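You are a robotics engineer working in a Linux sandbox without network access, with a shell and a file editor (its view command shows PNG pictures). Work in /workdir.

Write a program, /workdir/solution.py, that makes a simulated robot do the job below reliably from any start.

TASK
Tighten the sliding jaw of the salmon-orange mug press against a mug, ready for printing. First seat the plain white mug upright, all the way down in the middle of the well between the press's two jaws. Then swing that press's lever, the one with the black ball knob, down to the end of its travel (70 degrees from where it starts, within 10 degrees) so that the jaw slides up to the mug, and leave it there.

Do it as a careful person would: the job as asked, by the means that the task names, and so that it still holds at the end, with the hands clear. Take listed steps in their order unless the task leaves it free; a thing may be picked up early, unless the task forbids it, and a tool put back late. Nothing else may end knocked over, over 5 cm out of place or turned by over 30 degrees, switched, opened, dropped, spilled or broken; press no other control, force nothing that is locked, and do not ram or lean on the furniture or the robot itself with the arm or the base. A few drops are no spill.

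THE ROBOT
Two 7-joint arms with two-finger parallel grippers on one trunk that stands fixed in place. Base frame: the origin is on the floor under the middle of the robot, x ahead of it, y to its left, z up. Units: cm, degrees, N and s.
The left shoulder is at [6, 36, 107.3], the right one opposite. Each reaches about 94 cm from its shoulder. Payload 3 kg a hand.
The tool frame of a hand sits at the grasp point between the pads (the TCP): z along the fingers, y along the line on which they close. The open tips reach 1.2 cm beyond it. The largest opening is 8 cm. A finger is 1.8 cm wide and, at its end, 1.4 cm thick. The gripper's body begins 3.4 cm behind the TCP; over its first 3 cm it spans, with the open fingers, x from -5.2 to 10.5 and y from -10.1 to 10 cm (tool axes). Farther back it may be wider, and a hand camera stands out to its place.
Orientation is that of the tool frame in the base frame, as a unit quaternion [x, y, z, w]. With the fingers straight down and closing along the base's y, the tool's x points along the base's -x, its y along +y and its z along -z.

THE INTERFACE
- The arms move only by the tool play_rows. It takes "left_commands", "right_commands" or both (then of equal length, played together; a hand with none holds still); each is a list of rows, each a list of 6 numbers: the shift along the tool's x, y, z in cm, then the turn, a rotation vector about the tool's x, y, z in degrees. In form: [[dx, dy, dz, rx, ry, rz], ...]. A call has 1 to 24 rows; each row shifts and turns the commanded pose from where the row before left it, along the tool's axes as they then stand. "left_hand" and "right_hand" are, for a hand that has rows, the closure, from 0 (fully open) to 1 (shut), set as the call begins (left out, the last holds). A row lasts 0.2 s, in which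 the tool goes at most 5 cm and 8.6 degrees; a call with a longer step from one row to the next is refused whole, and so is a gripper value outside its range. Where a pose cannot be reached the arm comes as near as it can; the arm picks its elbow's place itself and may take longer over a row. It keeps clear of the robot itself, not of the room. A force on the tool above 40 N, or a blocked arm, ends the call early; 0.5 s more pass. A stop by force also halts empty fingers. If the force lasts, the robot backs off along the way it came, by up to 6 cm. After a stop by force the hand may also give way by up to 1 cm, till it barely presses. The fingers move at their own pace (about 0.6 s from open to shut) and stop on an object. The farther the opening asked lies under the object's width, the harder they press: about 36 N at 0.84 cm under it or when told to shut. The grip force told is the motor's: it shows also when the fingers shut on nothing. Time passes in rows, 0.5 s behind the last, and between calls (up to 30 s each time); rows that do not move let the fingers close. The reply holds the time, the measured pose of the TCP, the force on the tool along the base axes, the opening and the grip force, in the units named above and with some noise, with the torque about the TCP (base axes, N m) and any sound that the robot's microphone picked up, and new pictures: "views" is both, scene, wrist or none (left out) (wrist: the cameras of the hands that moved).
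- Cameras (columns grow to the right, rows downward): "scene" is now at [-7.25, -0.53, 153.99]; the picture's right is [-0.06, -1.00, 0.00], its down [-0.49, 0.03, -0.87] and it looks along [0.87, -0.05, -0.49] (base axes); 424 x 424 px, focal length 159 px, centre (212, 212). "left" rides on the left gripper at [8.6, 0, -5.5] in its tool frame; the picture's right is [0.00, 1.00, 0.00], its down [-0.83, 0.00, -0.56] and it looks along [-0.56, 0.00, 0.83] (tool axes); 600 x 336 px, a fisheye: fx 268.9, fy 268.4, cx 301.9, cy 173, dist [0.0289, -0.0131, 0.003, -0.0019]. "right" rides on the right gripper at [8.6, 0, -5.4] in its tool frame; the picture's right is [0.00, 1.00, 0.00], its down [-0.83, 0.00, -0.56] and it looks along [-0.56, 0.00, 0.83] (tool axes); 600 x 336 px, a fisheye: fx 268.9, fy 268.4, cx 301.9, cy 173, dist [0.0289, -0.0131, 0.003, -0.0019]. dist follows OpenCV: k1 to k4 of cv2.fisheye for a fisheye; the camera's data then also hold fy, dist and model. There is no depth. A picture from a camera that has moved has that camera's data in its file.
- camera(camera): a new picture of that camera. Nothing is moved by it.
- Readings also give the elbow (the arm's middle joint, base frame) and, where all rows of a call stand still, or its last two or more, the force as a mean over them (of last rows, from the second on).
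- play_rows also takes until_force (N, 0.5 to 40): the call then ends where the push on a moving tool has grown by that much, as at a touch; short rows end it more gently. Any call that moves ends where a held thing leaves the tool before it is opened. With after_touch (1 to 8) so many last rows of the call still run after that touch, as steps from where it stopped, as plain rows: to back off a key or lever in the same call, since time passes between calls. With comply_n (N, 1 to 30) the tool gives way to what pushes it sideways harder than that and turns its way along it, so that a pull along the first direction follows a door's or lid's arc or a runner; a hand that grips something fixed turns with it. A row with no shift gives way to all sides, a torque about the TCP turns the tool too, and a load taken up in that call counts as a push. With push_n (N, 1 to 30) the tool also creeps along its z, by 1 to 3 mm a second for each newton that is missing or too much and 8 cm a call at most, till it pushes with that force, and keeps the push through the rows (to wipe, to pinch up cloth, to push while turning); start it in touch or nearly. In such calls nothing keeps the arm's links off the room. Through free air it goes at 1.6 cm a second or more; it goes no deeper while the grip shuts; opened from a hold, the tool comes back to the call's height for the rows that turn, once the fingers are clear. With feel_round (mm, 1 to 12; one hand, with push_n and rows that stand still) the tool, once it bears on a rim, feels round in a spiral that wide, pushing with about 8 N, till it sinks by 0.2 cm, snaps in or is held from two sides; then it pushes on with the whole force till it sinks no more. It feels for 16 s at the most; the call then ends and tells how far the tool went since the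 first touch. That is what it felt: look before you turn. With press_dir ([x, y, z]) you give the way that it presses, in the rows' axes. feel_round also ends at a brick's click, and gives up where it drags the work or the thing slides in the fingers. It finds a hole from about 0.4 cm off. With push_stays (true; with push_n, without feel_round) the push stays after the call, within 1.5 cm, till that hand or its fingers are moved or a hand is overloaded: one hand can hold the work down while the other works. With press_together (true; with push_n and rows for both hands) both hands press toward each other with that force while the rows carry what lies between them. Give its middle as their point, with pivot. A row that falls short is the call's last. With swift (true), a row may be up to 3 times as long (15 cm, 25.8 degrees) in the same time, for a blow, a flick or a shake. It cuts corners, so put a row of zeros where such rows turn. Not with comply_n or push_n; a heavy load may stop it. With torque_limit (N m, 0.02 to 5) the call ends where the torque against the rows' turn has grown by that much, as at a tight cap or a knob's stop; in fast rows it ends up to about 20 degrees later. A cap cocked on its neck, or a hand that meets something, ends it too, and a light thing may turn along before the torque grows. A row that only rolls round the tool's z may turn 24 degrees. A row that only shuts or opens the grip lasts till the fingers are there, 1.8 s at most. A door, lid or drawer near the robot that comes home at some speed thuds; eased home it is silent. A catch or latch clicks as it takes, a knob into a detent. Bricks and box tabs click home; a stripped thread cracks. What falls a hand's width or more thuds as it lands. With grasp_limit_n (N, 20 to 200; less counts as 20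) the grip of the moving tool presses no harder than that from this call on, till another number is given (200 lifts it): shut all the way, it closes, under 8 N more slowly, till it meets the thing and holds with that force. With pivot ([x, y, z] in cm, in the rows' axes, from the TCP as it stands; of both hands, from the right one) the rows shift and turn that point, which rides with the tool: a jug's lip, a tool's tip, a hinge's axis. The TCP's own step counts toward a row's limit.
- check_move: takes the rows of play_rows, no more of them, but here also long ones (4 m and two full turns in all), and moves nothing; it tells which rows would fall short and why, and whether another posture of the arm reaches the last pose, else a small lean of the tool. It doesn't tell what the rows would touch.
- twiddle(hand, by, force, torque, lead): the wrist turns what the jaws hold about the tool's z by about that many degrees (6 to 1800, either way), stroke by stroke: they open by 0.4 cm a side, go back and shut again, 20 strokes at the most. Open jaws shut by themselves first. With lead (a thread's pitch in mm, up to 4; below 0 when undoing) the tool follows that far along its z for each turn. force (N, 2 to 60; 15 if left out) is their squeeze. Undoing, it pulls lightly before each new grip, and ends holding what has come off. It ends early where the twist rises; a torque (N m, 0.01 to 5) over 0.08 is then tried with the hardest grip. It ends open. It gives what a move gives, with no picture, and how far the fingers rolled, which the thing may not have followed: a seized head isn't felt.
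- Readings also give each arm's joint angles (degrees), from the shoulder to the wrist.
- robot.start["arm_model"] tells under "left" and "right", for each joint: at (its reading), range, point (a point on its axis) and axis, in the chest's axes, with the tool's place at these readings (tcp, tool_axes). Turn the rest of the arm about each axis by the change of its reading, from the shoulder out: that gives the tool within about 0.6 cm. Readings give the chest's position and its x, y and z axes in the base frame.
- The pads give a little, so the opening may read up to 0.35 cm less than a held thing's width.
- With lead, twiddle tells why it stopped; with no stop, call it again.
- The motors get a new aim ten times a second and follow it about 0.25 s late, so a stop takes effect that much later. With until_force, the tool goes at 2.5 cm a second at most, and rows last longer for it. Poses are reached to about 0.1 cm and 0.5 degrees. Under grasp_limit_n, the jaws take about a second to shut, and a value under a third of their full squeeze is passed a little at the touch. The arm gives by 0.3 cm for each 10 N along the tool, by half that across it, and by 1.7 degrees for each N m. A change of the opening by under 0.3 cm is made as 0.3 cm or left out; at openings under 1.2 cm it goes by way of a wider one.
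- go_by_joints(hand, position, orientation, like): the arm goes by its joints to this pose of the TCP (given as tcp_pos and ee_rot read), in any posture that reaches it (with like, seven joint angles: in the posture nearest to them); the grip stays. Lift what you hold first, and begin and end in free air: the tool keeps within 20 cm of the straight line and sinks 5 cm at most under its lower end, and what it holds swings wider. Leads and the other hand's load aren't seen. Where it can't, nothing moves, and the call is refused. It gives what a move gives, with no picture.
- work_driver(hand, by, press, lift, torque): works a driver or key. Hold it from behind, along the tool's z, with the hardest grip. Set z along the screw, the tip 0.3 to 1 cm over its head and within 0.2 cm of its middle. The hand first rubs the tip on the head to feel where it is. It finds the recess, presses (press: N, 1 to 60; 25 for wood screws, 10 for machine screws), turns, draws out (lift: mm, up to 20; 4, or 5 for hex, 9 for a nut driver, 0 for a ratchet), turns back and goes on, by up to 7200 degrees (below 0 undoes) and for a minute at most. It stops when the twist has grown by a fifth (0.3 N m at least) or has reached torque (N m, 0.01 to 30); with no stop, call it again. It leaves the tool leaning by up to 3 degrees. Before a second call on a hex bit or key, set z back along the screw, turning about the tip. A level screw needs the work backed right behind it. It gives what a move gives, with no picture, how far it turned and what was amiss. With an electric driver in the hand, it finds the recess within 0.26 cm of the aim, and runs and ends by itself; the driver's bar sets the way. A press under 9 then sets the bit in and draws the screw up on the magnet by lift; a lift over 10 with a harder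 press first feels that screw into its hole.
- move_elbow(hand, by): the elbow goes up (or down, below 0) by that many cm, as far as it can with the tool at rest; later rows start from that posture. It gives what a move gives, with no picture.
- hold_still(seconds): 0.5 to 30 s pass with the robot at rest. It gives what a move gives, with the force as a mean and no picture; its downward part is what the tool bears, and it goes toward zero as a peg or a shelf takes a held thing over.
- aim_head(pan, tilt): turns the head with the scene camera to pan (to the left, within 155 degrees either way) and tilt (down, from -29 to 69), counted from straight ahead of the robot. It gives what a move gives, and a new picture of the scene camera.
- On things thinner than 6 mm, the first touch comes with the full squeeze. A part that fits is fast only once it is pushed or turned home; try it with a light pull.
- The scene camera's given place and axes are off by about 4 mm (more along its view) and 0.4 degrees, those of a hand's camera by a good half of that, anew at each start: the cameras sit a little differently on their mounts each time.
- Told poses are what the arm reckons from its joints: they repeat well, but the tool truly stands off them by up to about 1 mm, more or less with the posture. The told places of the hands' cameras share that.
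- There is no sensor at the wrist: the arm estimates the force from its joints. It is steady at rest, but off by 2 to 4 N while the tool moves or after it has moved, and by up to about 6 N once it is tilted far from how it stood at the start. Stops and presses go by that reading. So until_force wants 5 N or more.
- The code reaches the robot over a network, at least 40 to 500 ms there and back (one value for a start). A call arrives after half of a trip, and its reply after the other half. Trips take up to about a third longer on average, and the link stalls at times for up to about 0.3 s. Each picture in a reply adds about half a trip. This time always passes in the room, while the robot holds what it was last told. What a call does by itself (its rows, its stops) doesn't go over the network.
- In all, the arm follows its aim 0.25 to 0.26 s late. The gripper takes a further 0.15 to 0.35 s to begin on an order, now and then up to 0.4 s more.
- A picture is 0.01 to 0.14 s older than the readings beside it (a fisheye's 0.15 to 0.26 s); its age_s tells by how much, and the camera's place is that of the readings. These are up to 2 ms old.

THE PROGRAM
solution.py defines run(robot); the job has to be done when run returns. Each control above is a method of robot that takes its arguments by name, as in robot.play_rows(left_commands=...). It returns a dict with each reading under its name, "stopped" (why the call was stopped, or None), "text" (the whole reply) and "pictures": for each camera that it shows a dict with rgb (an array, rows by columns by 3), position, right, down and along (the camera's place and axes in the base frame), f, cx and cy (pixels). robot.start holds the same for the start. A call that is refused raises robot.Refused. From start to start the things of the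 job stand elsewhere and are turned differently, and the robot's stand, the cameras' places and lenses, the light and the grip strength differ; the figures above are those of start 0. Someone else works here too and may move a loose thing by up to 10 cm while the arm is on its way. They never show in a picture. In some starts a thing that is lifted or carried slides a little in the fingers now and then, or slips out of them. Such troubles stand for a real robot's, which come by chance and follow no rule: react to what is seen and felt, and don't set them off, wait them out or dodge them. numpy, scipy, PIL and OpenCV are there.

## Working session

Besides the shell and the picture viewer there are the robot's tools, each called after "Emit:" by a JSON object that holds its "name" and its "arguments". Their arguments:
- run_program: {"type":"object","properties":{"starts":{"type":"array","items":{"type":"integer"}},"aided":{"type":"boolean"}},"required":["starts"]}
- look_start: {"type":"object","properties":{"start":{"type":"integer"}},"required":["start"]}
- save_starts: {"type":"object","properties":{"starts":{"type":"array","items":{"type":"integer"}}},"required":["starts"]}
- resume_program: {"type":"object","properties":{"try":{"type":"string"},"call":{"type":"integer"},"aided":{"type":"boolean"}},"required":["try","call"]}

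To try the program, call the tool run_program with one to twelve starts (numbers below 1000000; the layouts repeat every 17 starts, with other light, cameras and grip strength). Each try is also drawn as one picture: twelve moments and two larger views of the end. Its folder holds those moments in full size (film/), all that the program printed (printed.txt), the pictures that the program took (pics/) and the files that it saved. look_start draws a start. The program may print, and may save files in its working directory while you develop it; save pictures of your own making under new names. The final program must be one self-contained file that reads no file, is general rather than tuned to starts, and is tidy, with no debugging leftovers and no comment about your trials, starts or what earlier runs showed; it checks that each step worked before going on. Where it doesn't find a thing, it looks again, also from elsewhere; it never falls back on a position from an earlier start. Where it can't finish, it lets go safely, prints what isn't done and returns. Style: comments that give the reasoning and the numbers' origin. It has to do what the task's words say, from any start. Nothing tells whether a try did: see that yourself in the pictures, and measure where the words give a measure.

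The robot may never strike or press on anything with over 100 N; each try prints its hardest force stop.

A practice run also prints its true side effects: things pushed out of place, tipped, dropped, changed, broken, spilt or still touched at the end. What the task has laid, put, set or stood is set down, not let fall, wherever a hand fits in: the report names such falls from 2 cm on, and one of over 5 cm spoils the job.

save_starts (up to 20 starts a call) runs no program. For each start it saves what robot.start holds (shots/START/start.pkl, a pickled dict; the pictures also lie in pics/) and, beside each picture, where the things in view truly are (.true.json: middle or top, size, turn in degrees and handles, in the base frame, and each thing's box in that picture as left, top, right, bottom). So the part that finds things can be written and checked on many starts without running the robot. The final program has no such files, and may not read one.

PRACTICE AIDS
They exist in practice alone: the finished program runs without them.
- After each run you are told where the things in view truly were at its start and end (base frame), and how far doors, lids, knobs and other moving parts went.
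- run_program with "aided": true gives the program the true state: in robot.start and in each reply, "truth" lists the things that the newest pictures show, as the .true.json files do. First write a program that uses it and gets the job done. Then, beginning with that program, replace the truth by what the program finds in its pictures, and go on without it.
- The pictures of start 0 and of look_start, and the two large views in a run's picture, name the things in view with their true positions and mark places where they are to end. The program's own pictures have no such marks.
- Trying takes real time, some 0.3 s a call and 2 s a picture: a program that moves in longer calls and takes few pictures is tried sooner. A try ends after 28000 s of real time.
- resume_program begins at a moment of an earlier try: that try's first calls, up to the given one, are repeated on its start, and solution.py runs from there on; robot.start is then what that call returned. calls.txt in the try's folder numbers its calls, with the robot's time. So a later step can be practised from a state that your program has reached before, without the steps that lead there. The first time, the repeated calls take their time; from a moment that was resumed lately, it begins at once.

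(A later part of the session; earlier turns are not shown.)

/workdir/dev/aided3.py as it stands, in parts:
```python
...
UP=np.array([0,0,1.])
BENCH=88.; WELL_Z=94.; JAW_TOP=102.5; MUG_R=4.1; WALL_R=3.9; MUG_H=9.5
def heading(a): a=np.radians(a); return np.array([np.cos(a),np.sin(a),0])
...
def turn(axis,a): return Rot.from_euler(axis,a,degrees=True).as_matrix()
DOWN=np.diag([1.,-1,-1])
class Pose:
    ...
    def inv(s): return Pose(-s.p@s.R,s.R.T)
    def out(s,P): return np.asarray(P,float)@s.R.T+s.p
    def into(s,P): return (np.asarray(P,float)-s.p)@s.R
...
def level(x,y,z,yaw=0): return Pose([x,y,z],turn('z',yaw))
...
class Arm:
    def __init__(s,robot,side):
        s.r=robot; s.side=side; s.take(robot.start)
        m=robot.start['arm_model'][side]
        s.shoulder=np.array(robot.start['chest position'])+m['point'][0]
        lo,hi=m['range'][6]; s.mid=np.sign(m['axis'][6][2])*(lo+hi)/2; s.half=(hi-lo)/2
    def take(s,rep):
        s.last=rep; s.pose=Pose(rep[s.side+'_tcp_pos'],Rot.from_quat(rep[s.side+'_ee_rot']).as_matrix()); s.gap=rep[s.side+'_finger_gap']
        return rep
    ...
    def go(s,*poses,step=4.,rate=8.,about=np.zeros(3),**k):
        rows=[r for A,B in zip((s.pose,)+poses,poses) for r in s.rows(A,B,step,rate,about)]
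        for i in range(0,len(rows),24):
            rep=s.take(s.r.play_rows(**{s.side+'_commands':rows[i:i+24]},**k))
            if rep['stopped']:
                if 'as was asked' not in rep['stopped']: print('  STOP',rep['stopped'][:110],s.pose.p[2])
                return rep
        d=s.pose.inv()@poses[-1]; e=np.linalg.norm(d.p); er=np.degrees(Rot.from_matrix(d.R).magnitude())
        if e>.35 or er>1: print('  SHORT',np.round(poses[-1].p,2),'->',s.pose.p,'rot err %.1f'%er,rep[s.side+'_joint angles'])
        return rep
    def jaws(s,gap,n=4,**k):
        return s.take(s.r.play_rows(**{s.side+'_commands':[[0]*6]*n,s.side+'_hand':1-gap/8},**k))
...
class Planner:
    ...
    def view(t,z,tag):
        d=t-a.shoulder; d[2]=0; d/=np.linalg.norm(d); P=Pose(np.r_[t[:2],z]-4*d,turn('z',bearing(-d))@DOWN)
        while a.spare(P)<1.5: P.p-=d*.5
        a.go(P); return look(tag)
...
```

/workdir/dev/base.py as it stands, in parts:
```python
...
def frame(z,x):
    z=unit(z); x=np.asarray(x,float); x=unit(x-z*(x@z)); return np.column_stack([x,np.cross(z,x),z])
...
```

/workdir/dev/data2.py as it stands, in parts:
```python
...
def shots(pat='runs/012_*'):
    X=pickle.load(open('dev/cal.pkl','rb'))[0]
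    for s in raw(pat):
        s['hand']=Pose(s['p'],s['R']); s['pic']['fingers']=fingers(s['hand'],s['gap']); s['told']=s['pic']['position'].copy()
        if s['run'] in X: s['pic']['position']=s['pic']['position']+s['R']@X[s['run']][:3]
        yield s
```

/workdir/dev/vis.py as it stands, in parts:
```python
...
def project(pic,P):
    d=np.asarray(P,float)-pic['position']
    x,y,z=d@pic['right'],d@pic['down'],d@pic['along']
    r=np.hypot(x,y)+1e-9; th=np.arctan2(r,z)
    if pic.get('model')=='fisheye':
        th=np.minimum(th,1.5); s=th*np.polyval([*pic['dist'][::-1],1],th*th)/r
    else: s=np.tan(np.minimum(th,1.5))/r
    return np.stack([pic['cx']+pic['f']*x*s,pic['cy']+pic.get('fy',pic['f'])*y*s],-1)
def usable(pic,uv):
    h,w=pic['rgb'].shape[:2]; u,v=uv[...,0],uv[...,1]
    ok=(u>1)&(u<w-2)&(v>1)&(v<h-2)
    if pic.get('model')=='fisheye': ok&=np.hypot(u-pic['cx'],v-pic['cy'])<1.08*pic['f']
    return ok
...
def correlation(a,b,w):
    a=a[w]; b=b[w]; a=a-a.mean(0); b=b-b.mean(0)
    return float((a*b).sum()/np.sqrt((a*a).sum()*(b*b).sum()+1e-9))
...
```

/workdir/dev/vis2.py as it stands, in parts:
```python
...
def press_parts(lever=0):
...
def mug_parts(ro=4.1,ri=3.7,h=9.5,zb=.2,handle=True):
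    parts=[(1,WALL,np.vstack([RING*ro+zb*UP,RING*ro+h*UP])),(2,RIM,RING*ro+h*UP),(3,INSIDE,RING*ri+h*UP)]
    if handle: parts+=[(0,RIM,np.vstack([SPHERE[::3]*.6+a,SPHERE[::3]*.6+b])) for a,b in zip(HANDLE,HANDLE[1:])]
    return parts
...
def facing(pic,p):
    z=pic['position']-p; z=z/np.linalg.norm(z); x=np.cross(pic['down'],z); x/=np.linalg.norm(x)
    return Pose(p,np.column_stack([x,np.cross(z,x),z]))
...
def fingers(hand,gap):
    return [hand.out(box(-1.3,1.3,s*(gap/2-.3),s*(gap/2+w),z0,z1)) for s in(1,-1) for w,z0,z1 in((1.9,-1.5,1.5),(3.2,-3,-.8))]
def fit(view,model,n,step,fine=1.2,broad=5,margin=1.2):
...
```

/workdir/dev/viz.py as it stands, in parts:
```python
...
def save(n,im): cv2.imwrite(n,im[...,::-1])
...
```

View /workdir/pics/a.png

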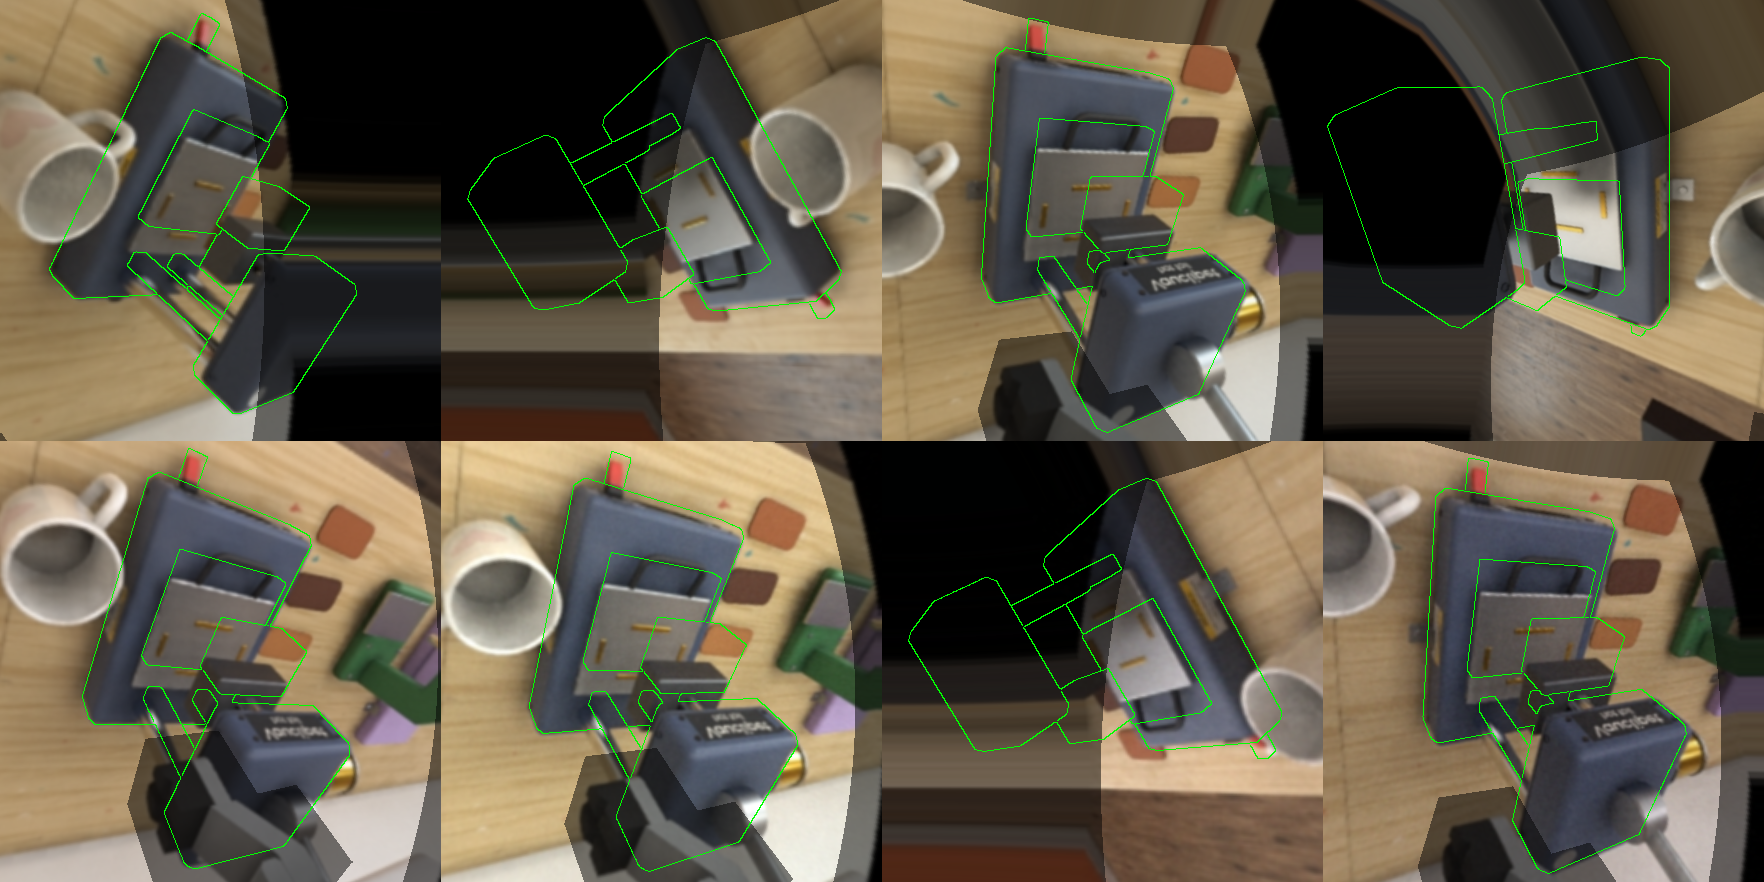

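```bash
cd /workdir; cat > dev/vis3.py <<'E'
import itertools
import numpy as np, cv2
from scipy.optimize import minimize
from scipy.spatial.transform import Rotation as Rot
from dev.aided2 import Pose, level, heading, turn, wrap, bearing, UP, DOWN
from dev.vis import project, usable, box, SPHERE, peaks, correlation
from dev.vis2 import press_parts, mug_parts, facing, fingers, BENCH, WELL_Z, MUG_R, MUG_H, WOOD, BLUE, BRIGHT, PLATE, STEEL, DARK
LUM=[.3]
def tones(rgb):
    l=np.log(rgb.astype(np.float32)+12)
    return np.stack([l[...,0]-l[...,1],l[...,1]-l[...,2],LUM[0]*l[...,1]],-1)
def detail(rgb,fine=1.2,broad=5,cap=.04):
    t=tones(rgb); d=cv2.GaussianBlur(t,(0,0),fine)-cv2.GaussianBlur(t,(0,0),broad)
    return d/np.sqrt((d*d).sum(-1,keepdims=True)+cap*cap)
def foil_parts():
    return [(0,BLUE,box(-9,9,-11.5,15,88,93.4,.8)),(-1,BRIGHT,box(-6.5,-5.5,-14,-11,89.6,91)),(1,PLATE,box(-6,6,-3.8,7.6,93.4,95)),
      (3,DARK,box(-3.3,3.3,-.3,4.3,100,103)),(4,BLUE,box(-5.5,5.5,.5,13.5,106,112,.6))]
class View:
    def __init__(s,pic,centre,half,scale,behind=()):
        s.centre=centre; s.scale=scale; s.eye=centre.into(pic['position']); s.half=half
        g=np.arange(-half*scale,half*scale+1)/scale; g=np.meshgrid(g,g)
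        uv=project(pic,centre.out(np.stack([*g,0*g[0]],-1))).astype(np.float32)
        s.rgb=cv2.remap(cv2.GaussianBlur(pic['rgb'],(0,0),.7),uv,None,cv2.INTER_LINEAR,borderMode=cv2.BORDER_REPLICATE); s.seen=usable(pic,uv)
        s.ground=np.full(s.rgb.shape,WOOD,np.uint8)
        for pose,parts in behind: s.ground=s.sketch(pose,parts)
        if 'fingers' in pic: s.seen&=~s.cover(Pose([0,0,0]),[(0,0,p) for p in pic['fingers']],0)
    def pixel(s,P):
        d=s.centre.into(P)-s.eye
        return (s.eye[:2]-d[...,:2]*s.eye[2]/np.minimum(d[...,2:],-1)+s.half)*s.scale
    def place(s,col,row): return s.centre.out([col/s.scale-s.half,row/s.scale-s.half,0])
    def sketch(s,pose,parts,ground=None):
        im=(s.ground if ground is None else ground).copy(); eye=pose.into(s.centre.out(s.eye))
        for layer,col,P in sorted(parts,key=lambda p:(p[0],-abs(p[2][:,0].mean()-eye[0]))):
            hull=cv2.convexHull(np.round(s.pixel(pose.out(P))*16).astype(np.int32))
            cv2.fillConvexPoly(im,hull,col,cv2.LINE_AA,4)
        return im
    def cover(s,pose,parts,margin):
        im=s.sketch(pose,[(0,255,p[2]) for p in parts],np.zeros(s.seen.shape,np.uint8))
        return cv2.distanceTransform(np.uint8(im==0),cv2.DIST_L2,3)<=margin*s.scale
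class Matcher:
    def __init__(s,view,pose,parts,margin=1.2):
        s.view=view; s.w=view.cover(pose,parts,margin)&view.seen; s.seen=detail(view.rgb)
    def score(s,pose,parts): return correlation(s.seen,detail(s.view.sketch(pose,parts)),s.w) if s.w.sum()>50 else 0.
def climb(f,x,step):
    n=len(x); r=minimize(lambda x:-f(x),x,method='Nelder-Mead',options=dict(initial_simplex=x+np.vstack([np.zeros(n),np.eye(n)])*step,xatol=.02,fatol=1e-3))
    return r.x,-r.fun
E
cat > t11.py <<'E'
from dev.data2 import shots
from dev.vis3 import *
from dev.viz import save
import time,sys
from dev.aided2 import pinch
parts=mug_parts(handle=False); ims=[]
LUM[0]=float(sys.argv[1])
def held(pic,hand,G,behind,parts):
    # G: hand in mug frame
    def pose(x): return hand@Pose([x[2],x[3],0],turn('y',7*x[1]))@G.inv()@Pose([0,0,-x[0]])
    x=np.zeros(4)
    for scale in(6,14):
        v=View(pic,facing(pic,pose(x).out([0,0,7])),9,scale,behind); m=Matcher(v,pose(x),parts,2.5 if scale<10 else 1)
        f=lambda x:m.score(pose(x),parts)-.1*(x[2:]@x[2:])
        if scale<10: x=max((np.array([a,b,0,0]) for a in np.arange(-.5,2.6,.5) for b in np.arange(-2,2.1,.5)),key=f)
        x,c=climb(f,x,2/scale)
    return pose(x),x,c,v
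for s in list(shots('runs/012_*'))+list(shots('runs/010_*')):
    if s['tag']=='pre':
        # nominal pinch from the hand's attitude over the mug
        M=s['M']; y=s['R'][:,1]; best=None
        hand0=s['hand']; M0=M
    if s['tag'] in('down','shut'):
        G=M0.inv()@s['hand']; lean=np.degrees(np.arcsin(s['R'][2,0]))
    if s['tag'] not in('lift','turned','above','seat'): continue
    P=s['P']; t=time.time()
    pp=parts if s['tag']!='seat' else parts[1:]
    g,x,c,v=held(s['pic'],s['hand'],G,[(P,press_parts()),(P@level(46,2,0),foil_parts())],pp)
    m=s['T']['blank mug']; mid=np.array(m['centre'])-1.85*heading(m['yaw']); d=s['R'].T@(g.out([0,0,4.75])-mid)
    print(s['run'][4:],'%-6s'%s['tag'],'err',d.round(2),'tilt %.1f/%d'%(np.degrees(np.arccos(g.R[2,2])),m['tilt']),'x',x.round(2),'c %.2f'%c,'%.1f'%(time.time()-t))
    if s['tag'] in('above','seat'): ims.append(np.vstack([np.where(v.seen[...,None],v.rgb,v.rgb//2),v.sketch(g,pp)]))
save('pics/a.png',np.vstack([np.hstack(ims[i:i+7]) for i in(0,7)]))
E
python t11.py .5
```

```text
start18 lift   err [-0.14  0.26  0.02] tilt 0.3/0 x [ 0.03  0.02 -0.19  0.04] c 0.56 0.3
start18 turned err [-0.07  0.09 -0.05] tilt 0.4/1 x [ 0.02  0.02 -0.05  0.05] c 0.65 0.3
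start18 above  err [-0.03  0.12 -0.12] tilt 0.5/1 x [-0.15 -0.09  0.09  0.01] c 0.64 0.3
start18 seat   err [-0.71 -0.11  0.24] tilt 10.9/0 x [ 0.23 -1.51 -0.06 -0.16] c 0.29 0.2
start19 lift   err [-0.22  0.18 -0.01] tilt 0.8/1 x [ 0.07 -0.04 -0.18  0.06] c 0.51 0.3
start19 turned err [-0.19  0.02  0.09] tilt 0.5/1 x [ 1.    0.06 -0.23 -0.14] c 0.66 0.3
start19 above  err [-0.12  0.05  0.05] tilt 4.4/4 x [ 1.21 -0.46 -0.14 -0.15] c 0.73 0.5
start19 seat   err [-2.19  0.1   0.4 ] tilt 33.6/4 x [ 2.3  -4.7   0.25  0.03] c 0.15 0.5
start22 lift   err [-0.05  0.01 -0.02] tilt 1.2/1 x [ 0.05 -0.12 -0.04 -0.07] c 0.49 0.3
start22 turned err [-0.12  0.04  0.11] tilt 0.4/0 x [ 0.16 -0.05 -0.13 -0.1 ] c 0.49 0.3
start22 lift   err [-0.19  0.15  0.08] tilt 0.3/1 x [ 0.16 -0.01 -0.16  0.03] c 0.65 0.3
start22 turned err [-0.09  0.11  0.15] tilt 0.8/0 x [ 0.15  0.01 -0.09  0.04] c 0.64 0.3
start22 above  err [-0.01  0.08 -0.09] tilt 0.8/0 x [-0.02 -0.11  0.04 -0.02] c 0.64 0.3
start22 seat   err [-1.06 -0.    0.28] tilt 15.6/0 x [ 0.39 -2.28 -0.27 -0.05] c 0.30 0.4
start23 lift   err [-0.04 -0.05 -0.36] tilt 0.8/1 x [-0.29 -0.16  0.03 -0.04] c 0.50 0.3
start23 turned err [ 0.14 -0.12 -0.2 ] tilt 0.4/0 x [-0.16 -0.04  0.16 -0.01] c 0.48 0.3
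start23 above  err [ 0.23 -0.03 -0.36] tilt 1.5/1 x [-0.27 -0.16  0.25  0.06] c 0.61 0.3
start23 seat   err [-0.61 -0.15 -0.46] tilt 15.7/0 x [-0.4  -2.19  0.07 -0.05] c 0.22 0.3
start24 lift   err [-0.24 -0.08  0.05] tilt 0.4/0 x [ 0.01 -0.05 -0.32 -0.19] c 0.49 0.4
start24 turned err [-0.27 -0.02  0.09] tilt 0.2/0 x [ 0.14  0.03 -0.34 -0.17] c 0.60 0.3
start24 above  err [-0.1  -0.1  -0.11] tilt 1.1/0 x [-0.1  -0.12 -0.16 -0.21] c 0.62 0.4
start24 seat   err [-0.82 -0.19  0.35] tilt 9.5/0 x [ 0.31 -1.35 -0.4  -0.34] c 0.27 0.3
start26 lift   err [-0.17  0.07  0.11] tilt 0.2/0 x [ 0.1   0.03 -0.16 -0.01] c 0.61 0.4
start26 turned err [-0.2   0.11  0.1 ] tilt 0.2/0 x [ 0.1   0.03 -0.13  0.03] c 0.63 0.3
start26 above  err [-0.03 -0.03 -0.19] tilt 1.3/0 x [-0.14 -0.12  0.05 -0.06] c 0.63 0.4
start26 seat   err [-0.63  0.11  0.81] tilt 7.6/0 x [ 0.84 -1.07 -0.12  0.02] c 0.32 0.3
start27 lift   err [-0.18  0.04  0.13] tilt 0.7/1 x [ 0.16 -0.01 -0.09 -0.08] c 0.48 0.3
start27 turned err [-0.16  0.11  0.05] tilt 0.5/0 x [ 0.07 -0.11 -0.02 -0.  ] c 0.40 0.3
start27 above  err [-0.07  0.07 -0.11] tilt 1.3/0 x [-0.03 -0.18  0.04 -0.09] c 0.56 0.3
start27 seat   err [-0.51 -0.09  0.14] tilt 10.1/0 x [ 0.18 -1.45  0.03 -0.16] c 0.37 0.4
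start28 lift   err [-0.16  0.21 -0.  ] tilt 1.3/1 x [-0.03 -0.11 -0.16  0.04] c 0.53 0.3
start28 turned err [-0.24  0.26  0.1 ] tilt 0.3/0 x [ 0.11 -0.05 -0.18  0.08] c 0.58 0.3
start28 above  err [-0.05  0.09 -0.02] tilt 1.1/0 x [-0.03 -0.16 -0.08 -0.02] c 0.65 0.3
start28 seat   err [-0.37 -0.04  0.12] tilt 8.4/0 x [ 0.14 -1.2   0.01 -0.24] c 0.31 0.4
start0 lift   err [ 0.13  0.3  -0.04] tilt 0.7/1 x [-0.07  0.01  0.03  0.11] c 0.55 0.3
start0 turned err [ 0.04  0.31 -0.03] tilt 0.6/1 x [-0.02  0.04 -0.06  0.09] c 0.62 0.3
start0 above  err [ 0.12  0.15 -0.27] tilt 0.4/0 x [-0.21 -0.08  0.09  0.03] c 0.59 0.3
start0 seat   err [-0.93  0.19  0.27] tilt 15.6/0 x [ 0.37 -2.27 -0.23  0.04] c 0.25 0.4
start13 lift   err [-0.13 -0.02  0.06] tilt 0.2/1 x [ 0.1  -0.08 -0.04 -0.11] c 0.56 0.4
start13 turned err [-0.06 -0.03  0.05] tilt 0.2/1 x [ 0.05 -0.11 -0.05 -0.13] c 0.58 0.4
start13 lift   err [-0.01  0.07  0.02] tilt 0.4/0 x [ 0.04 -0.06 -0.09  0.18] c 0.40 0.4
start13 turned err [-0.02  0.16  0.01] tilt 1.3/0 x [-0.   -0.15  0.01  0.23] c 0.25 0.5
start13 above  err [-0.04  0.04  0.1 ] tilt 0.6/0 x [ 0.17 -0.08 -0.06  0.2 ] c 0.66 0.3
start13 seat   err [-0.63  0.26 -0.  ] tilt 12.1/0 x [ 0.18 -1.71 -0.1   0.41] c 0.33 0.4
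start14 lift   err [-0.15  0.19  0.15] tilt 0.4/0 x [ 0.18  0.02 -0.35  0.04] c 0.41 0.5
start14 turned err [-0.12  0.13  0.05] tilt 0.8/0 x [ 0.12 -0.08 -0.26 -0.01] c 0.43 0.5
start14 lift   err [-0.24  0.09  0.19] tilt 0.4/0 x [ 0.23  0.07 -0.19  0.03] c 0.56 0.3
start14 turned err [-0.16  0.17  0.14] tilt 0.3/0 x [ 0.19  0.01 -0.29 -0.02] c 0.40 0.3
start14 above  err [-0.1   0.11  0.03] tilt 0.6/0 x [ 0.02 -0.09 -0.21 -0.05] c 0.55 0.5
start14 seat   err [-0.06  0.01  0.14] tilt 7.1/0 x [ 0.14 -1.04  0.15 -0.12] c 0.34 0.4
start3 lift   err [-0.16  0.04 -0.24] tilt 4.6/3 x [ 0.25 -0.7   0.   -0.16] c 0.16 0.4
start3 turned err [-0.13  0.1  -0.2 ] tilt 7.7/7 x [ 0.56 -1.09 -0.12 -0.11] c 0.50 0.3
start3 lift   err [-0.2  -0.06 -0.15] tilt 1.2/0 x [-0.19 -0.21 -0.16 -0.22] c 0.28 0.4
start3 turned err [ 0.07  0.02 -0.05] tilt 0.2/0 x [-0.03 -0.06 -0.16 -0.05] c 0.62 0.3
start3 above  err [ 0.27 -0.01 -0.22] tilt 1.1/0 x [-0.24 -0.19  0.07 -0.09] c 0.61 0.3
start3 seat   err [-0.45 -0.    0.67] tilt 9.1/0 x [ 0.65 -1.34 -0.18 -0.12] c 0.27 0.5
start4 lift   err [-4.3   0.26  6.08] tilt 24.8/0 x [ 6.98 -3.56 -0.23  0.1 ] c 0.04 0.5
start4 turned err [-0.1   0.19 -0.14] tilt 0.2/0 x [-0.08 -0.05 -0.09 -0.  ] c 0.50 0.3
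start4 lift   err [ 0.13  0.14 -0.32] tilt 1.1/0 x [-0.36 -0.14  0.21  0.07] c 0.33 0.4
start4 turned err [-0.03 -0.02 -0.05] tilt 0.3/0 x [ 0.02  0.02 -0.06 -0.04] c 0.68 0.3
start4 above  err [ 0.15 -0.07 -0.24] tilt 0.6/0 x [-0.23 -0.12  0.09 -0.13] c 0.62 0.4
start4 seat   err [-0.68 -0.11  0.02] tilt 11.4/0 x [ 0.04 -1.62 -0.17 -0.2 ] c 0.23 0.3
start8 lift   err [-0.16 -0.11  0.01] tilt 0.5/0 x [ 0.06 -0.04 -0.21 -0.1 ] c 0.40 0.3
start8 turned err [-0.12 -0.18  0.08] tilt 0.5/0 x [ 0.44 -0.01 -0.13 -0.06] c 0.40 0.3
start8 above  err [-0.12 -0.12  0.02] tilt 0.6/0 x [ 0.38 -0.06 -0.07 -0.04] c 0.59 0.3
start8 seat   err [-0.46 -0.06  0.2 ] tilt 11.1/0 x [ 0.61 -1.56  0.14  0.03] c 0.25 0.2
```

View /workdir/pics/a.png

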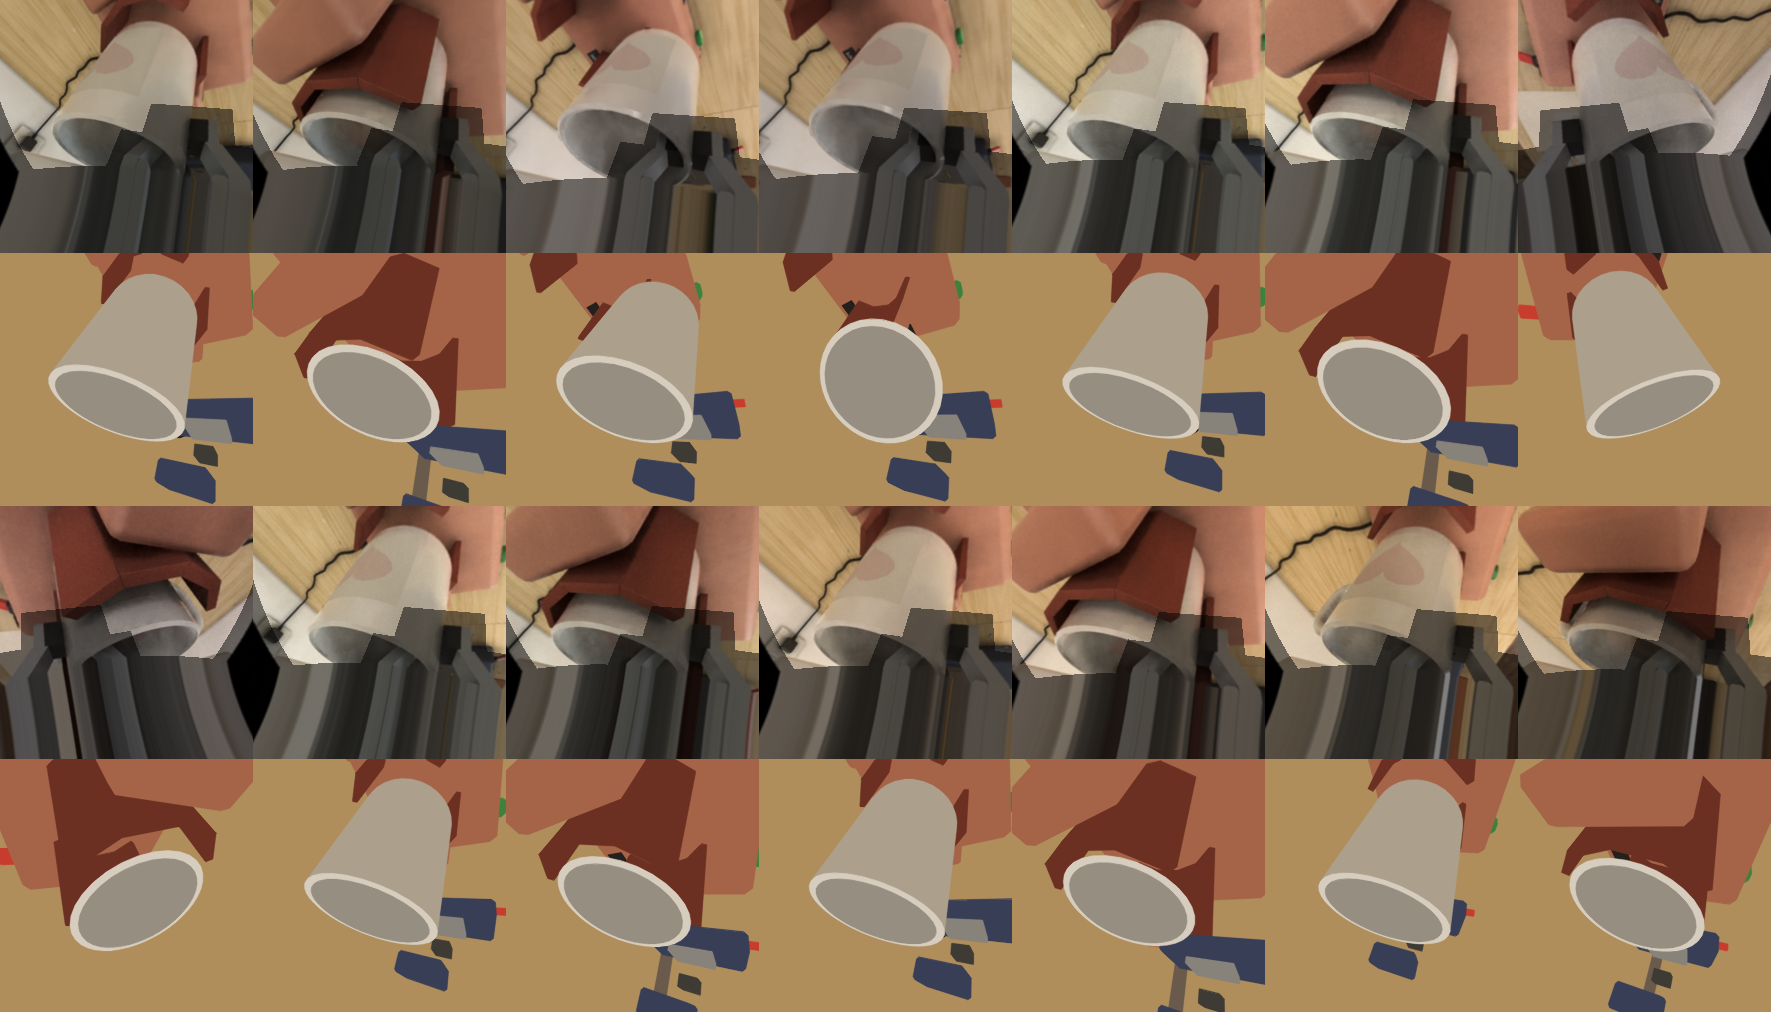

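```bash
cd /workdir; python - <<'E'
s=open('dev/vis2.py').read()
s=s.replace("return [hand.out(box(-1.3,1.3,s*(gap/2-.3),s*(gap/2+w),z0,z1)) for s in(1,-1) for w,z0,z1 in((1.9,-1.5,1.5),(3.2,-3,-.8))]",
"return [hand.out(box(-1.1,1.1,s*(gap/2-.2),s*(gap/2+w),z0,z1)) for s in(1,-1) for w,z0,z1 in((1.6,-1.5,1.3),(2.6,-3.4,-1.6))]")
open('dev/vis2.py','w').write(s)
s=open('t11.py').read()
s=s.replace("('lift','turned','above','seat')","('lift','turned','above')").replace("if s['tag'] in('above','seat'):","if c<.42:").replace("    print(s['run']","    if c<.42 or abs(d).max()>.3: print(s['run']")
s=s.replace("save('pics","while len(ims)<14: ims.append(ims[0]*0)\nsave('pics")
open('t11.py','w').write(s)
E
python t11.py .5
```

```text
start23 lift   err [-0.04 -0.04 -0.36] tilt 0.8/1 x [-0.29 -0.17  0.04 -0.03] c 0.51 0.3
start23 above  err [ 0.23 -0.03 -0.36] tilt 1.4/1 x [-0.27 -0.15  0.26  0.05] c 0.61 0.3
start27 turned err [-0.14  0.11  0.02] tilt 0.6/0 x [ 0.04 -0.12 -0.   -0.01] c 0.41 0.3
start0 lift   err [ 0.13  0.31 -0.05] tilt 0.7/1 x [-0.08  0.01  0.03  0.12] c 0.56 0.3
start0 turned err [ 0.04  0.33 -0.03] tilt 0.7/1 x [-0.02  0.05 -0.07  0.11] c 0.62 0.2
start13 lift   err [-0.01  0.08  0.01] tilt 0.6/0 x [ 0.02 -0.08 -0.08  0.19] c 0.38 0.3
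start13 turned err [-0.03  0.2  -0.01] tilt 1.5/0 x [-0.03 -0.18  0.02  0.26] c 0.23 0.4
start14 lift   err [-0.17  0.22  0.15] tilt 0.5/0 x [ 0.18  0.   -0.37  0.06] c 0.41 0.4
start14 turned err [-0.16  0.18  0.14] tilt 0.3/0 x [ 0.18  0.01 -0.29 -0.01] c 0.42 0.3
start3 lift   err [-0.05 -0.11 -0.48] tilt 5.8/3 x [-0.01 -0.88  0.21 -0.31] c 0.17 0.8
start3 lift   err [-0.2  -0.04 -0.14] tilt 1.1/0 x [-0.18 -0.21 -0.17 -0.2 ] c 0.30 0.6
start4 lift   err [-0.53 -0.17 -1.41] tilt 12.7/0 x [-1.38 -1.83 -0.27 -0.37] c 0.23 0.4
start4 lift   err [ 0.13  0.01 -0.46] tilt 2.4/0 x [-0.5  -0.33  0.25 -0.06] c 0.35 0.4
start8 lift   err [-0.16 -0.1   0.01] tilt 0.5/0 x [ 0.06 -0.04 -0.21 -0.1 ] c 0.41 0.3
start8 turned err [-0.13 -0.19  0.08] tilt 0.5/0 x [ 0.44 -0.02 -0.14 -0.08] c 0.40 0.4
```

View /workdir/pics/a.png

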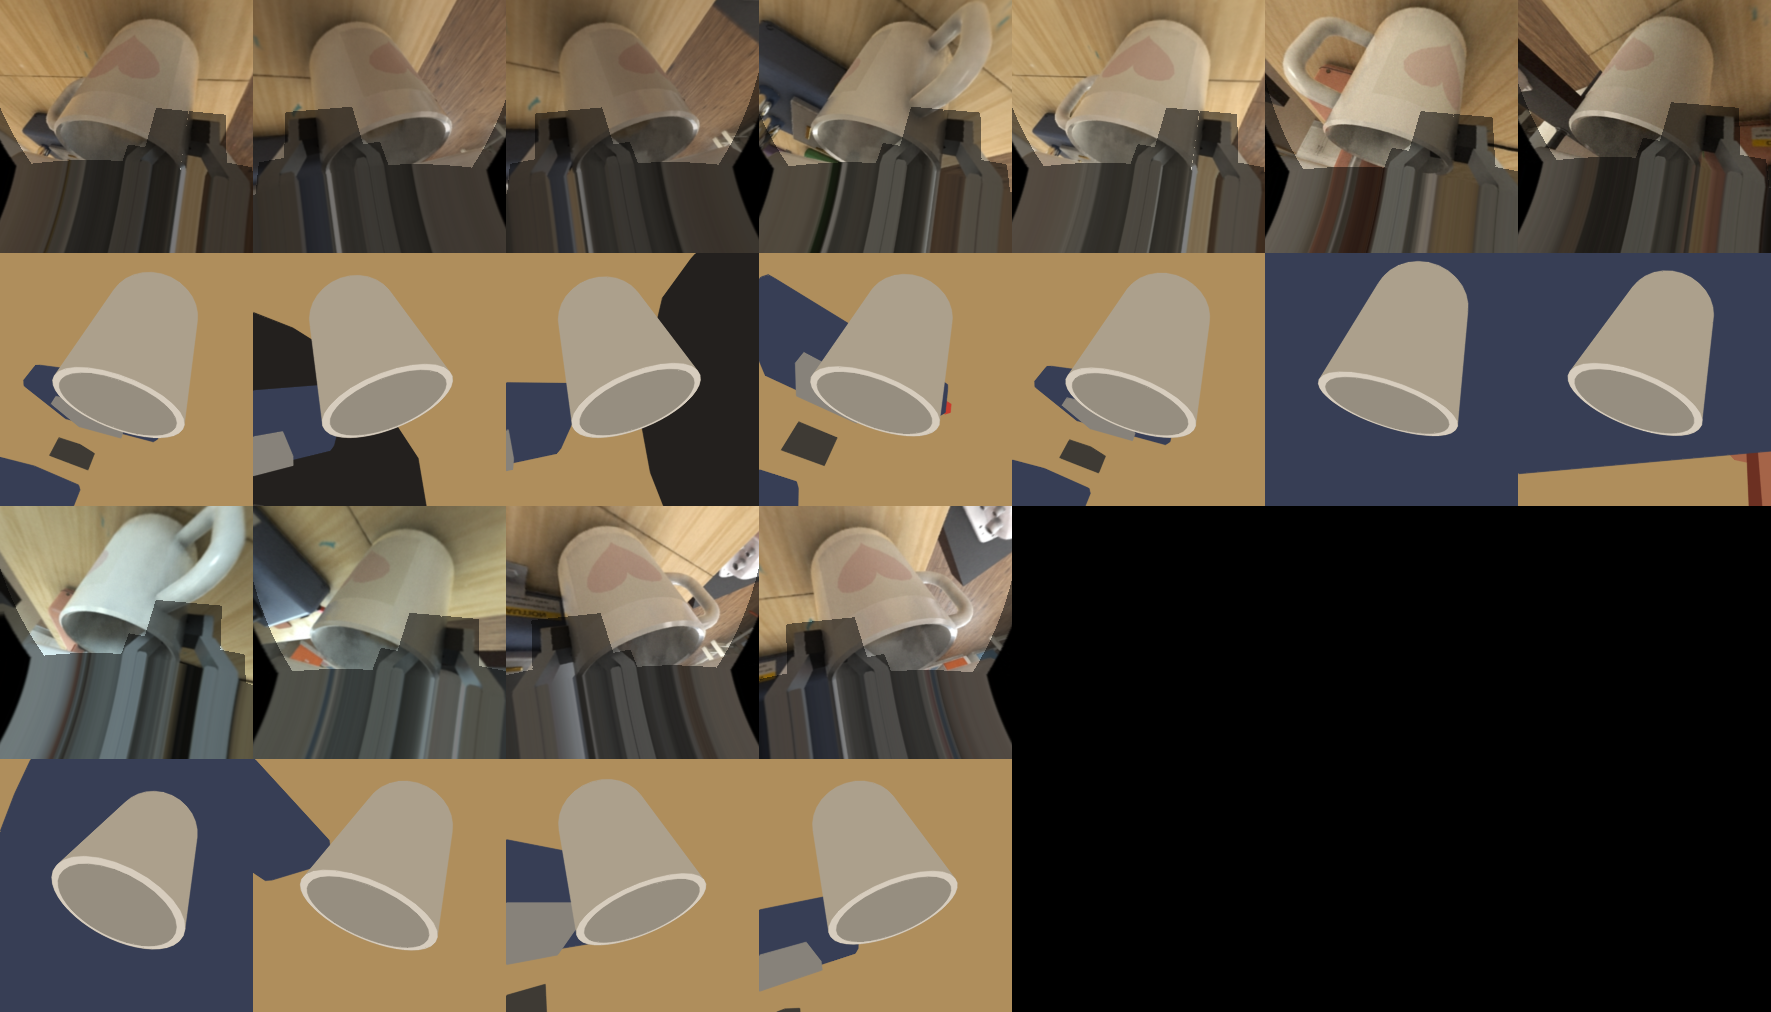

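```bash
cd /workdir; cat > dev/main.py <<'E'
"""Seat the white mug in the salmon mug press, then clamp it with the press's lever.

Things are found by painting a model of them into a picture and moving it until
the two agree. The mug is pinched by its wall, from above: it is wider than the
jaws open, and a finger on its outside fits in the gap between the press's jaws.

Units are cm, degrees and N. The press's frame has its origin on the floor below
the well, u (its x) toward the lever and v (its y) away from the front, where
the switches are.
"""
import itertools

import cv2
import numpy as np
from scipy.optimize import minimize
from scipy.spatial.transform import Rotation

# Sizes of the equipment, measured from pictures.
BENCH_Z = 88.0
WELL_Z = 94.0
JAW_TOP = 102.4
JAW_OPEN = 1.55          # the sliding jaw stands this far back while the lever is up
JAW_RATE = 2.05 / 70     # its slide for each degree of the lever
LEVER_PIVOT = (11.0, 0.0, 96.5)
LEVER_LENGTH = 12.0      # pivot to the middle of the ball
MUG_RADIUS = 4.1
MUG_WALL = 0.4
MUG_HEIGHT = 9.5

# The task's 70 degrees, within 10. The jaw meets the mug before the lever's own stop.
LEVER_TRAVEL = 70
LEVER_LEAST = 60

# Places of the mug's foot, in the press's frame.
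SPOT = (25.0, -10.0)     # mug and hand (14 cm round) can turn here, clear of the lever
LANE = (21.0, 29.0)      # between these u the handle (8 cm) passes the press either way round
GATE = (8.0, -11.0)      # from here the well is entered without passing the lever
WELL = (JAW_OPEN / 2, 0.0)
LOW_Z = BENCH_Z + 2.5    # carrying heights: both leave room for a slide in the fingers
HIGH_Z = JAW_TOP + 2.5
HOVER = 10.0             # from this far above its grip the hand sees the whole mug
LOOK_Z = 120.0           # hand's height for a survey, 10 cm over the lever's ball
SWEEP_Z = 138.0          # hand's height over unknown ground: no machine is taller

UP = np.array([0.0, 0.0, 1.0])
DOWN = np.diag([1.0, -1.0, -1.0])    # tool axes with the fingers straight down


class Setback(Exception):
    """A step failed in a way that another attempt may mend."""


class Unfinished(Exception):
    """The job cannot be carried on."""


# ---------------------------------------------------------------- geometry

def heading(angle):
    return np.array([np.cos(np.radians(angle)), np.sin(np.radians(angle)), 0.0])


def bearing(vector):
    return np.degrees(np.arctan2(vector[1], vector[0]))


def wrap(angle):
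    return (angle + 180) % 360 - 180


def turn(axis, angle):
    return Rotation.from_euler(axis, angle, degrees=True).as_matrix()


class Pose:
    """A frame: origin p, and axes in the columns of R."""

    def __init__(self, p=(0, 0, 0), R=np.eye(3)):
        self.p = np.asarray(p, float)
        self.R = R

    def __matmul__(self, other):
        return Pose(self.out(other.p), self.R @ other.R)

    def inverse(self):
        return Pose(-self.p @ self.R, self.R.T)

    def out(self, points):
        return np.asarray(points, float) @ self.R.T + self.p

    def into(self, points):
        return (np.asarray(points, float) - self.p) @ self.R

    def raised(self, by):
        return Pose(self.p + by * UP, self.R)

    @property
    def yaw(self):
        return bearing(self.R[:, 0])

    @property
    def angle(self):
        return np.degrees(Rotation.from_matrix(self.R).magnitude())


def level(x, y, z, yaw=0.0):
    return Pose([x, y, z], turn("z", yaw))


def box(x0, x1, y0, y1, z0, z1, bevel=0.0):
    """Corners of a box with bevelled edges."""
    ends = np.array([[x0, x1], [y0, y1], [z0, z1]], float)
    insets = [bevel * np.outer(np.arange(3) != axis, [1, -1]) for axis in range(3)]
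    return np.vstack([list(itertools.product(*(ends + inset))) for inset in insets])


def wireframe(x0, x1, y0, y1, z0, z1):
    """Points along a box's edges, closer together than the thinnest obstacle is wide."""
    ends = ((x0, x1), (y0, y1), (z0, z1))
    grid = itertools.product(*[np.linspace(a, b, int((b - a) / 1.6) + 2) for a, b in ends])
    return np.array([p for p in grid if sum(c in e for c, e in zip(p, ends)) >= 2])


CIRCLE = np.array([heading(a) for a in range(0, 360, 10)])
SPHERE = np.vstack([np.cos(e) * CIRCLE[::2] + np.sin(e) * UP
                    for e in np.radians(range(-80, 81, 20))])


# ---------------------------------------------------------------- models
# A model is a list of convex parts (layer, colour, points); higher layers are painted later.

WOOD, SALMON, RUBBER = (175, 142, 92), (165, 100, 72), (108, 48, 34)
BLACK, STEEL, GREY = (35, 32, 30), (105, 90, 75), (135, 130, 122)
RED, GREEN, BLUE = (200, 60, 45), (60, 130, 60), (55, 62, 85)
WHITE, WHITE_SIDE, WHITE_INSIDE = (215, 205, 190), (172, 160, 140), (150, 142, 128)


def lever_frame(angle):
    return Pose(LEVER_PIVOT, turn("x", angle))


def lever_parts(angle):
    lever = lever_frame(angle)
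    return [(3, STEEL, lever.out(box(-0.45, 0.45, -0.45, 0.45, 0.6, LEVER_LENGTH))),
            (4, BLACK, lever.out(1.6 * SPHERE + LEVER_LENGTH * UP))]


def press_parts(angle):
    """The mug press without its lever, the jaw as it stands at this lever angle."""
    jaw = JAW_OPEN - angle * JAW_RATE
    parts = [(0, RED, box(-8.6, -7.4, -11, -8, 89.6, 91)),                      # switch
             (0, GREEN, box(8, 10, -9.2, -8, 90, 92, 0.4)),                     # start button
             (1, SALMON, box(-10.9, 12.9, -8.35, 8.35, BENCH_Z, WELL_Z, 0.8)),  # body
             (1.5, BLACK, box(3.2, 9.1, 5, 7, WELL_Z, WELL_Z)),                 # name plate
             (2, SALMON, box(-7.3, -5.1, -3.3, 3.3, WELL_Z, 102, 0.3)),         # jaws' backs
             (2, SALMON, box(jaw + 5, jaw + 7, -2.9, 2.9, WELL_Z, 102, 0.3)),
             (2, BLACK, box(9.8, 12.2, -1.8, 1.8, WELL_Z, 97, 0.2))]            # lever's hub
    # Each jaw is an arc of four facets.
    for (side, u), k in itertools.product(((-1, 0), (1, jaw)), range(-2, 2)):
        corners = itertools.product((4.45, 4.9), (k, k + 1), (WELL_Z, JAW_TOP))
        parts.append((2, RUBBER, np.array([side * r * heading(30.5 * j) + [u, 0, z]
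                                           for r, j, z in corners])))
    return parts


PRESS = press_parts(0) + lever_parts(0)

# The blue foil press, which shares the bench: switch, base, table, ram and head.
NEIGHBOUR = [(0, RED, box(-6.5, -5.5, -14, -11, 89.6, 91)),
             (1, BLUE, box(-9, 9, -11.5, 15, BENCH_Z, 93.4, 0.8)),
             (2, GREY, box(-6, 6, -3.8, 7.6, 93.4, 95)),
             (3, BLACK, box(-3.3, 3.3, -0.3, 4.3, 100, 103)),
             (4, BLUE, box(-5.5, 5.5, 0.5, 13.5, 106, 112, 0.6))]

# The mug's frame has its origin in the middle of its foot and x toward the handle.
HANDLE_LINE = np.array([(4.1, 0, 7.9), (5.8, 0, 7.9), (7.0, 0, 6.9), (7.2, 0, 5.4),
                        (6.7, 0, 3.6), (5.5, 0, 2.7), (4.1, 0, 2.4)])
RIM = MUG_RADIUS * CIRCLE + MUG_HEIGHT * UP
MUG_HANDLE = [(0, WHITE, np.vstack([0.55 * SPHERE + a, 0.55 * SPHERE + b]))
              for a, b in zip(HANDLE_LINE, HANDLE_LINE[1:])]
MUG_SIDE = [(1, WHITE_SIDE, np.vstack([RIM, MUG_RADIUS * CIRCLE + 0.2 * UP]))]
MUG_MOUTH = [(2, WHITE, RIM),
             (3, WHITE_INSIDE, (MUG_RADIUS - MUG_WALL) * CIRCLE + MUG_HEIGHT * UP)]
MUG = MUG_HANDLE + MUG_SIDE + MUG_MOUTH

# What the hand keeps out of: columns (x0, x1, y0, y1, top) round each press's parts.
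PRESS_COLUMNS = np.array([(-10.9, 12.9, -8.4, 8.4, WELL_Z), (-7.3, 8.5, -4.4, 4.4, JAW_TOP),
                          (9.4, 12.6, -1.8, 1.8, 110.2)])
NEIGHBOUR_COLUMNS = np.array([(-9, 9, -14, 15, 94), (-6.5, 6.5, -8, 8, 96),
                              (-5.5, 5.5, -1, 14, 112.5), (-2.5, 2.5, 3, 11, 136)])

# The hand in its tool frame: the fingers 3 cm apart; the body with its camera and wrist.
FINGERS = np.vstack([wireframe(-0.9, 0.9, -2.9, 2.9, -0.9, 1.2),
                     wireframe(-1.1, 1.1, -4.1, 4.1, -3.4, -2.5)])
BODY = np.vstack([wireframe(-2.2, 2.2, -10.2, 10.2, -10.3, -3.4),
                  wireframe(-5.2, -2.2, -1.6, 1.6, -8.3, -4.1),
                  wireframe(2.2, 10.5, -1.4, 1.4, -9.3, -4.8),
                  wireframe(4, 9, -2.8, 2.8, -15.5, -11) @ turn("z", 45),
                  *[4.7 * CIRCLE[::2] - z * UP for z in (11, 13, 15, 17)]])


def finger_parts(hand, gap):
    """The pads and their links, which hide a part of the hand camera's picture."""
    return [(0, BLACK, hand.out(box(-1.1, 1.1, side * (gap / 2 - 0.2), side * (gap / 2 + wide),
                                    z0, z1)))
            for side in (1, -1) for wide, z0, z1 in ((1.6, -1.5, 1.3), (2.6, -3.4, -1.6))]


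# ---------------------------------------------------------------- vision

def project(picture, points):
    """Pixels of base-frame points, and whether the camera sees them."""
    rays = points - picture["position"]
    x, y, z = (rays @ np.asarray(picture[axis]) for axis in ("right", "down", "along"))
    off_axis = np.hypot(x, y) + 1e-9
    angle = np.minimum(np.arctan2(off_axis, z), 1.5)
    if picture.get("model") == "fisheye":
        radius = angle * np.polyval([*picture["dist"][::-1], 1], angle ** 2)
    else:
        radius = np.tan(angle)
    col = picture["cx"] + picture["f"] * radius * x / off_axis
    row = picture["cy"] + picture.get("fy", picture["f"]) * radius * y / off_axis
    height, width = picture["rgb"].shape[:2]
    # A fisheye's picture goes black at about 63 degrees (1.1 rad) off its axis.
    seen = (col > 1) & (col < width - 2) & (row > 1) & (row < height - 2) & (angle < 1.07)
    return col.astype(np.float32), row.astype(np.float32), seen


def blur(image, sigma):
    return cv2.GaussianBlur(image, (0, 0), sigma)


def tones(rgb):
    """Redness, yellowness and brightness as logarithms, so light and colour cast only add."""
    red, green, blue = np.moveaxis(np.log(rgb.astype(np.float32) + 12), -1, 0)
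    return np.dstack([red - green, green - blue, 0.5 * green])


def edges(rgb):
    """Local contrast of the tones, levelled so that faint edges count like strong ones."""
    image = tones(rgb)
    contrast = blur(image, 1.2) - blur(image, 5)
    # 0.04 lies above the contrast of camera grain and wood grain.
    return contrast / np.sqrt((contrast ** 2).sum(-1, keepdims=True) + 0.04 ** 2)


def correlation(a, b):
    a, b = a - a.mean(0), b - b.mean(0)
    return float((a * b).sum() / np.sqrt((a * a).sum() * (b * b).sum() + 1e-9))


class View:
    """A picture redrawn on a square of a plane, free of lens distortion."""

    def __init__(self, picture, plane, half, pixels, backdrop=()):
        self.plane, self.half, self.scale = plane, half, pixels / (2 * half)
        self.eye = picture["position"]
        x, y = np.meshgrid(*[np.linspace(-half, half, pixels + 1)] * 2)
        col, row, self.seen = project(picture, plane.out(np.dstack([x, y, 0 * x])))
        self.rgb = cv2.remap(blur(picture["rgb"], 0.7), col, row, cv2.INTER_LINEAR,
                             borderMode=cv2.BORDER_REPLICATE)
        self.seen &= ~self.cover(Pose(), picture.get("fingers", []), 0)
        self.ground = np.full(self.rgb.shape, WOOD, np.uint8)
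        for pose, parts in backdrop:
            self.ground = self.paint(pose, parts)

    def place(self, col, row):
        return self.plane.out([col / self.scale - self.half, row / self.scale - self.half, 0])

    def paint(self, pose, parts, ground=None):
        image = (self.ground if ground is None else ground).copy()
        eye, eye_x = self.plane.into(self.eye), pose.into(self.eye)[0]
        # Parts of one layer stand in a row along the model's x: the farthest goes first.
        for _, colour, points in sorted(parts, key=lambda p: (p[0], -abs(p[2][:, 0].mean() - eye_x))):
            rays = self.plane.into(pose.out(points)) - eye
            if rays[:, 2].max() < -1:    # wholly in front of the camera
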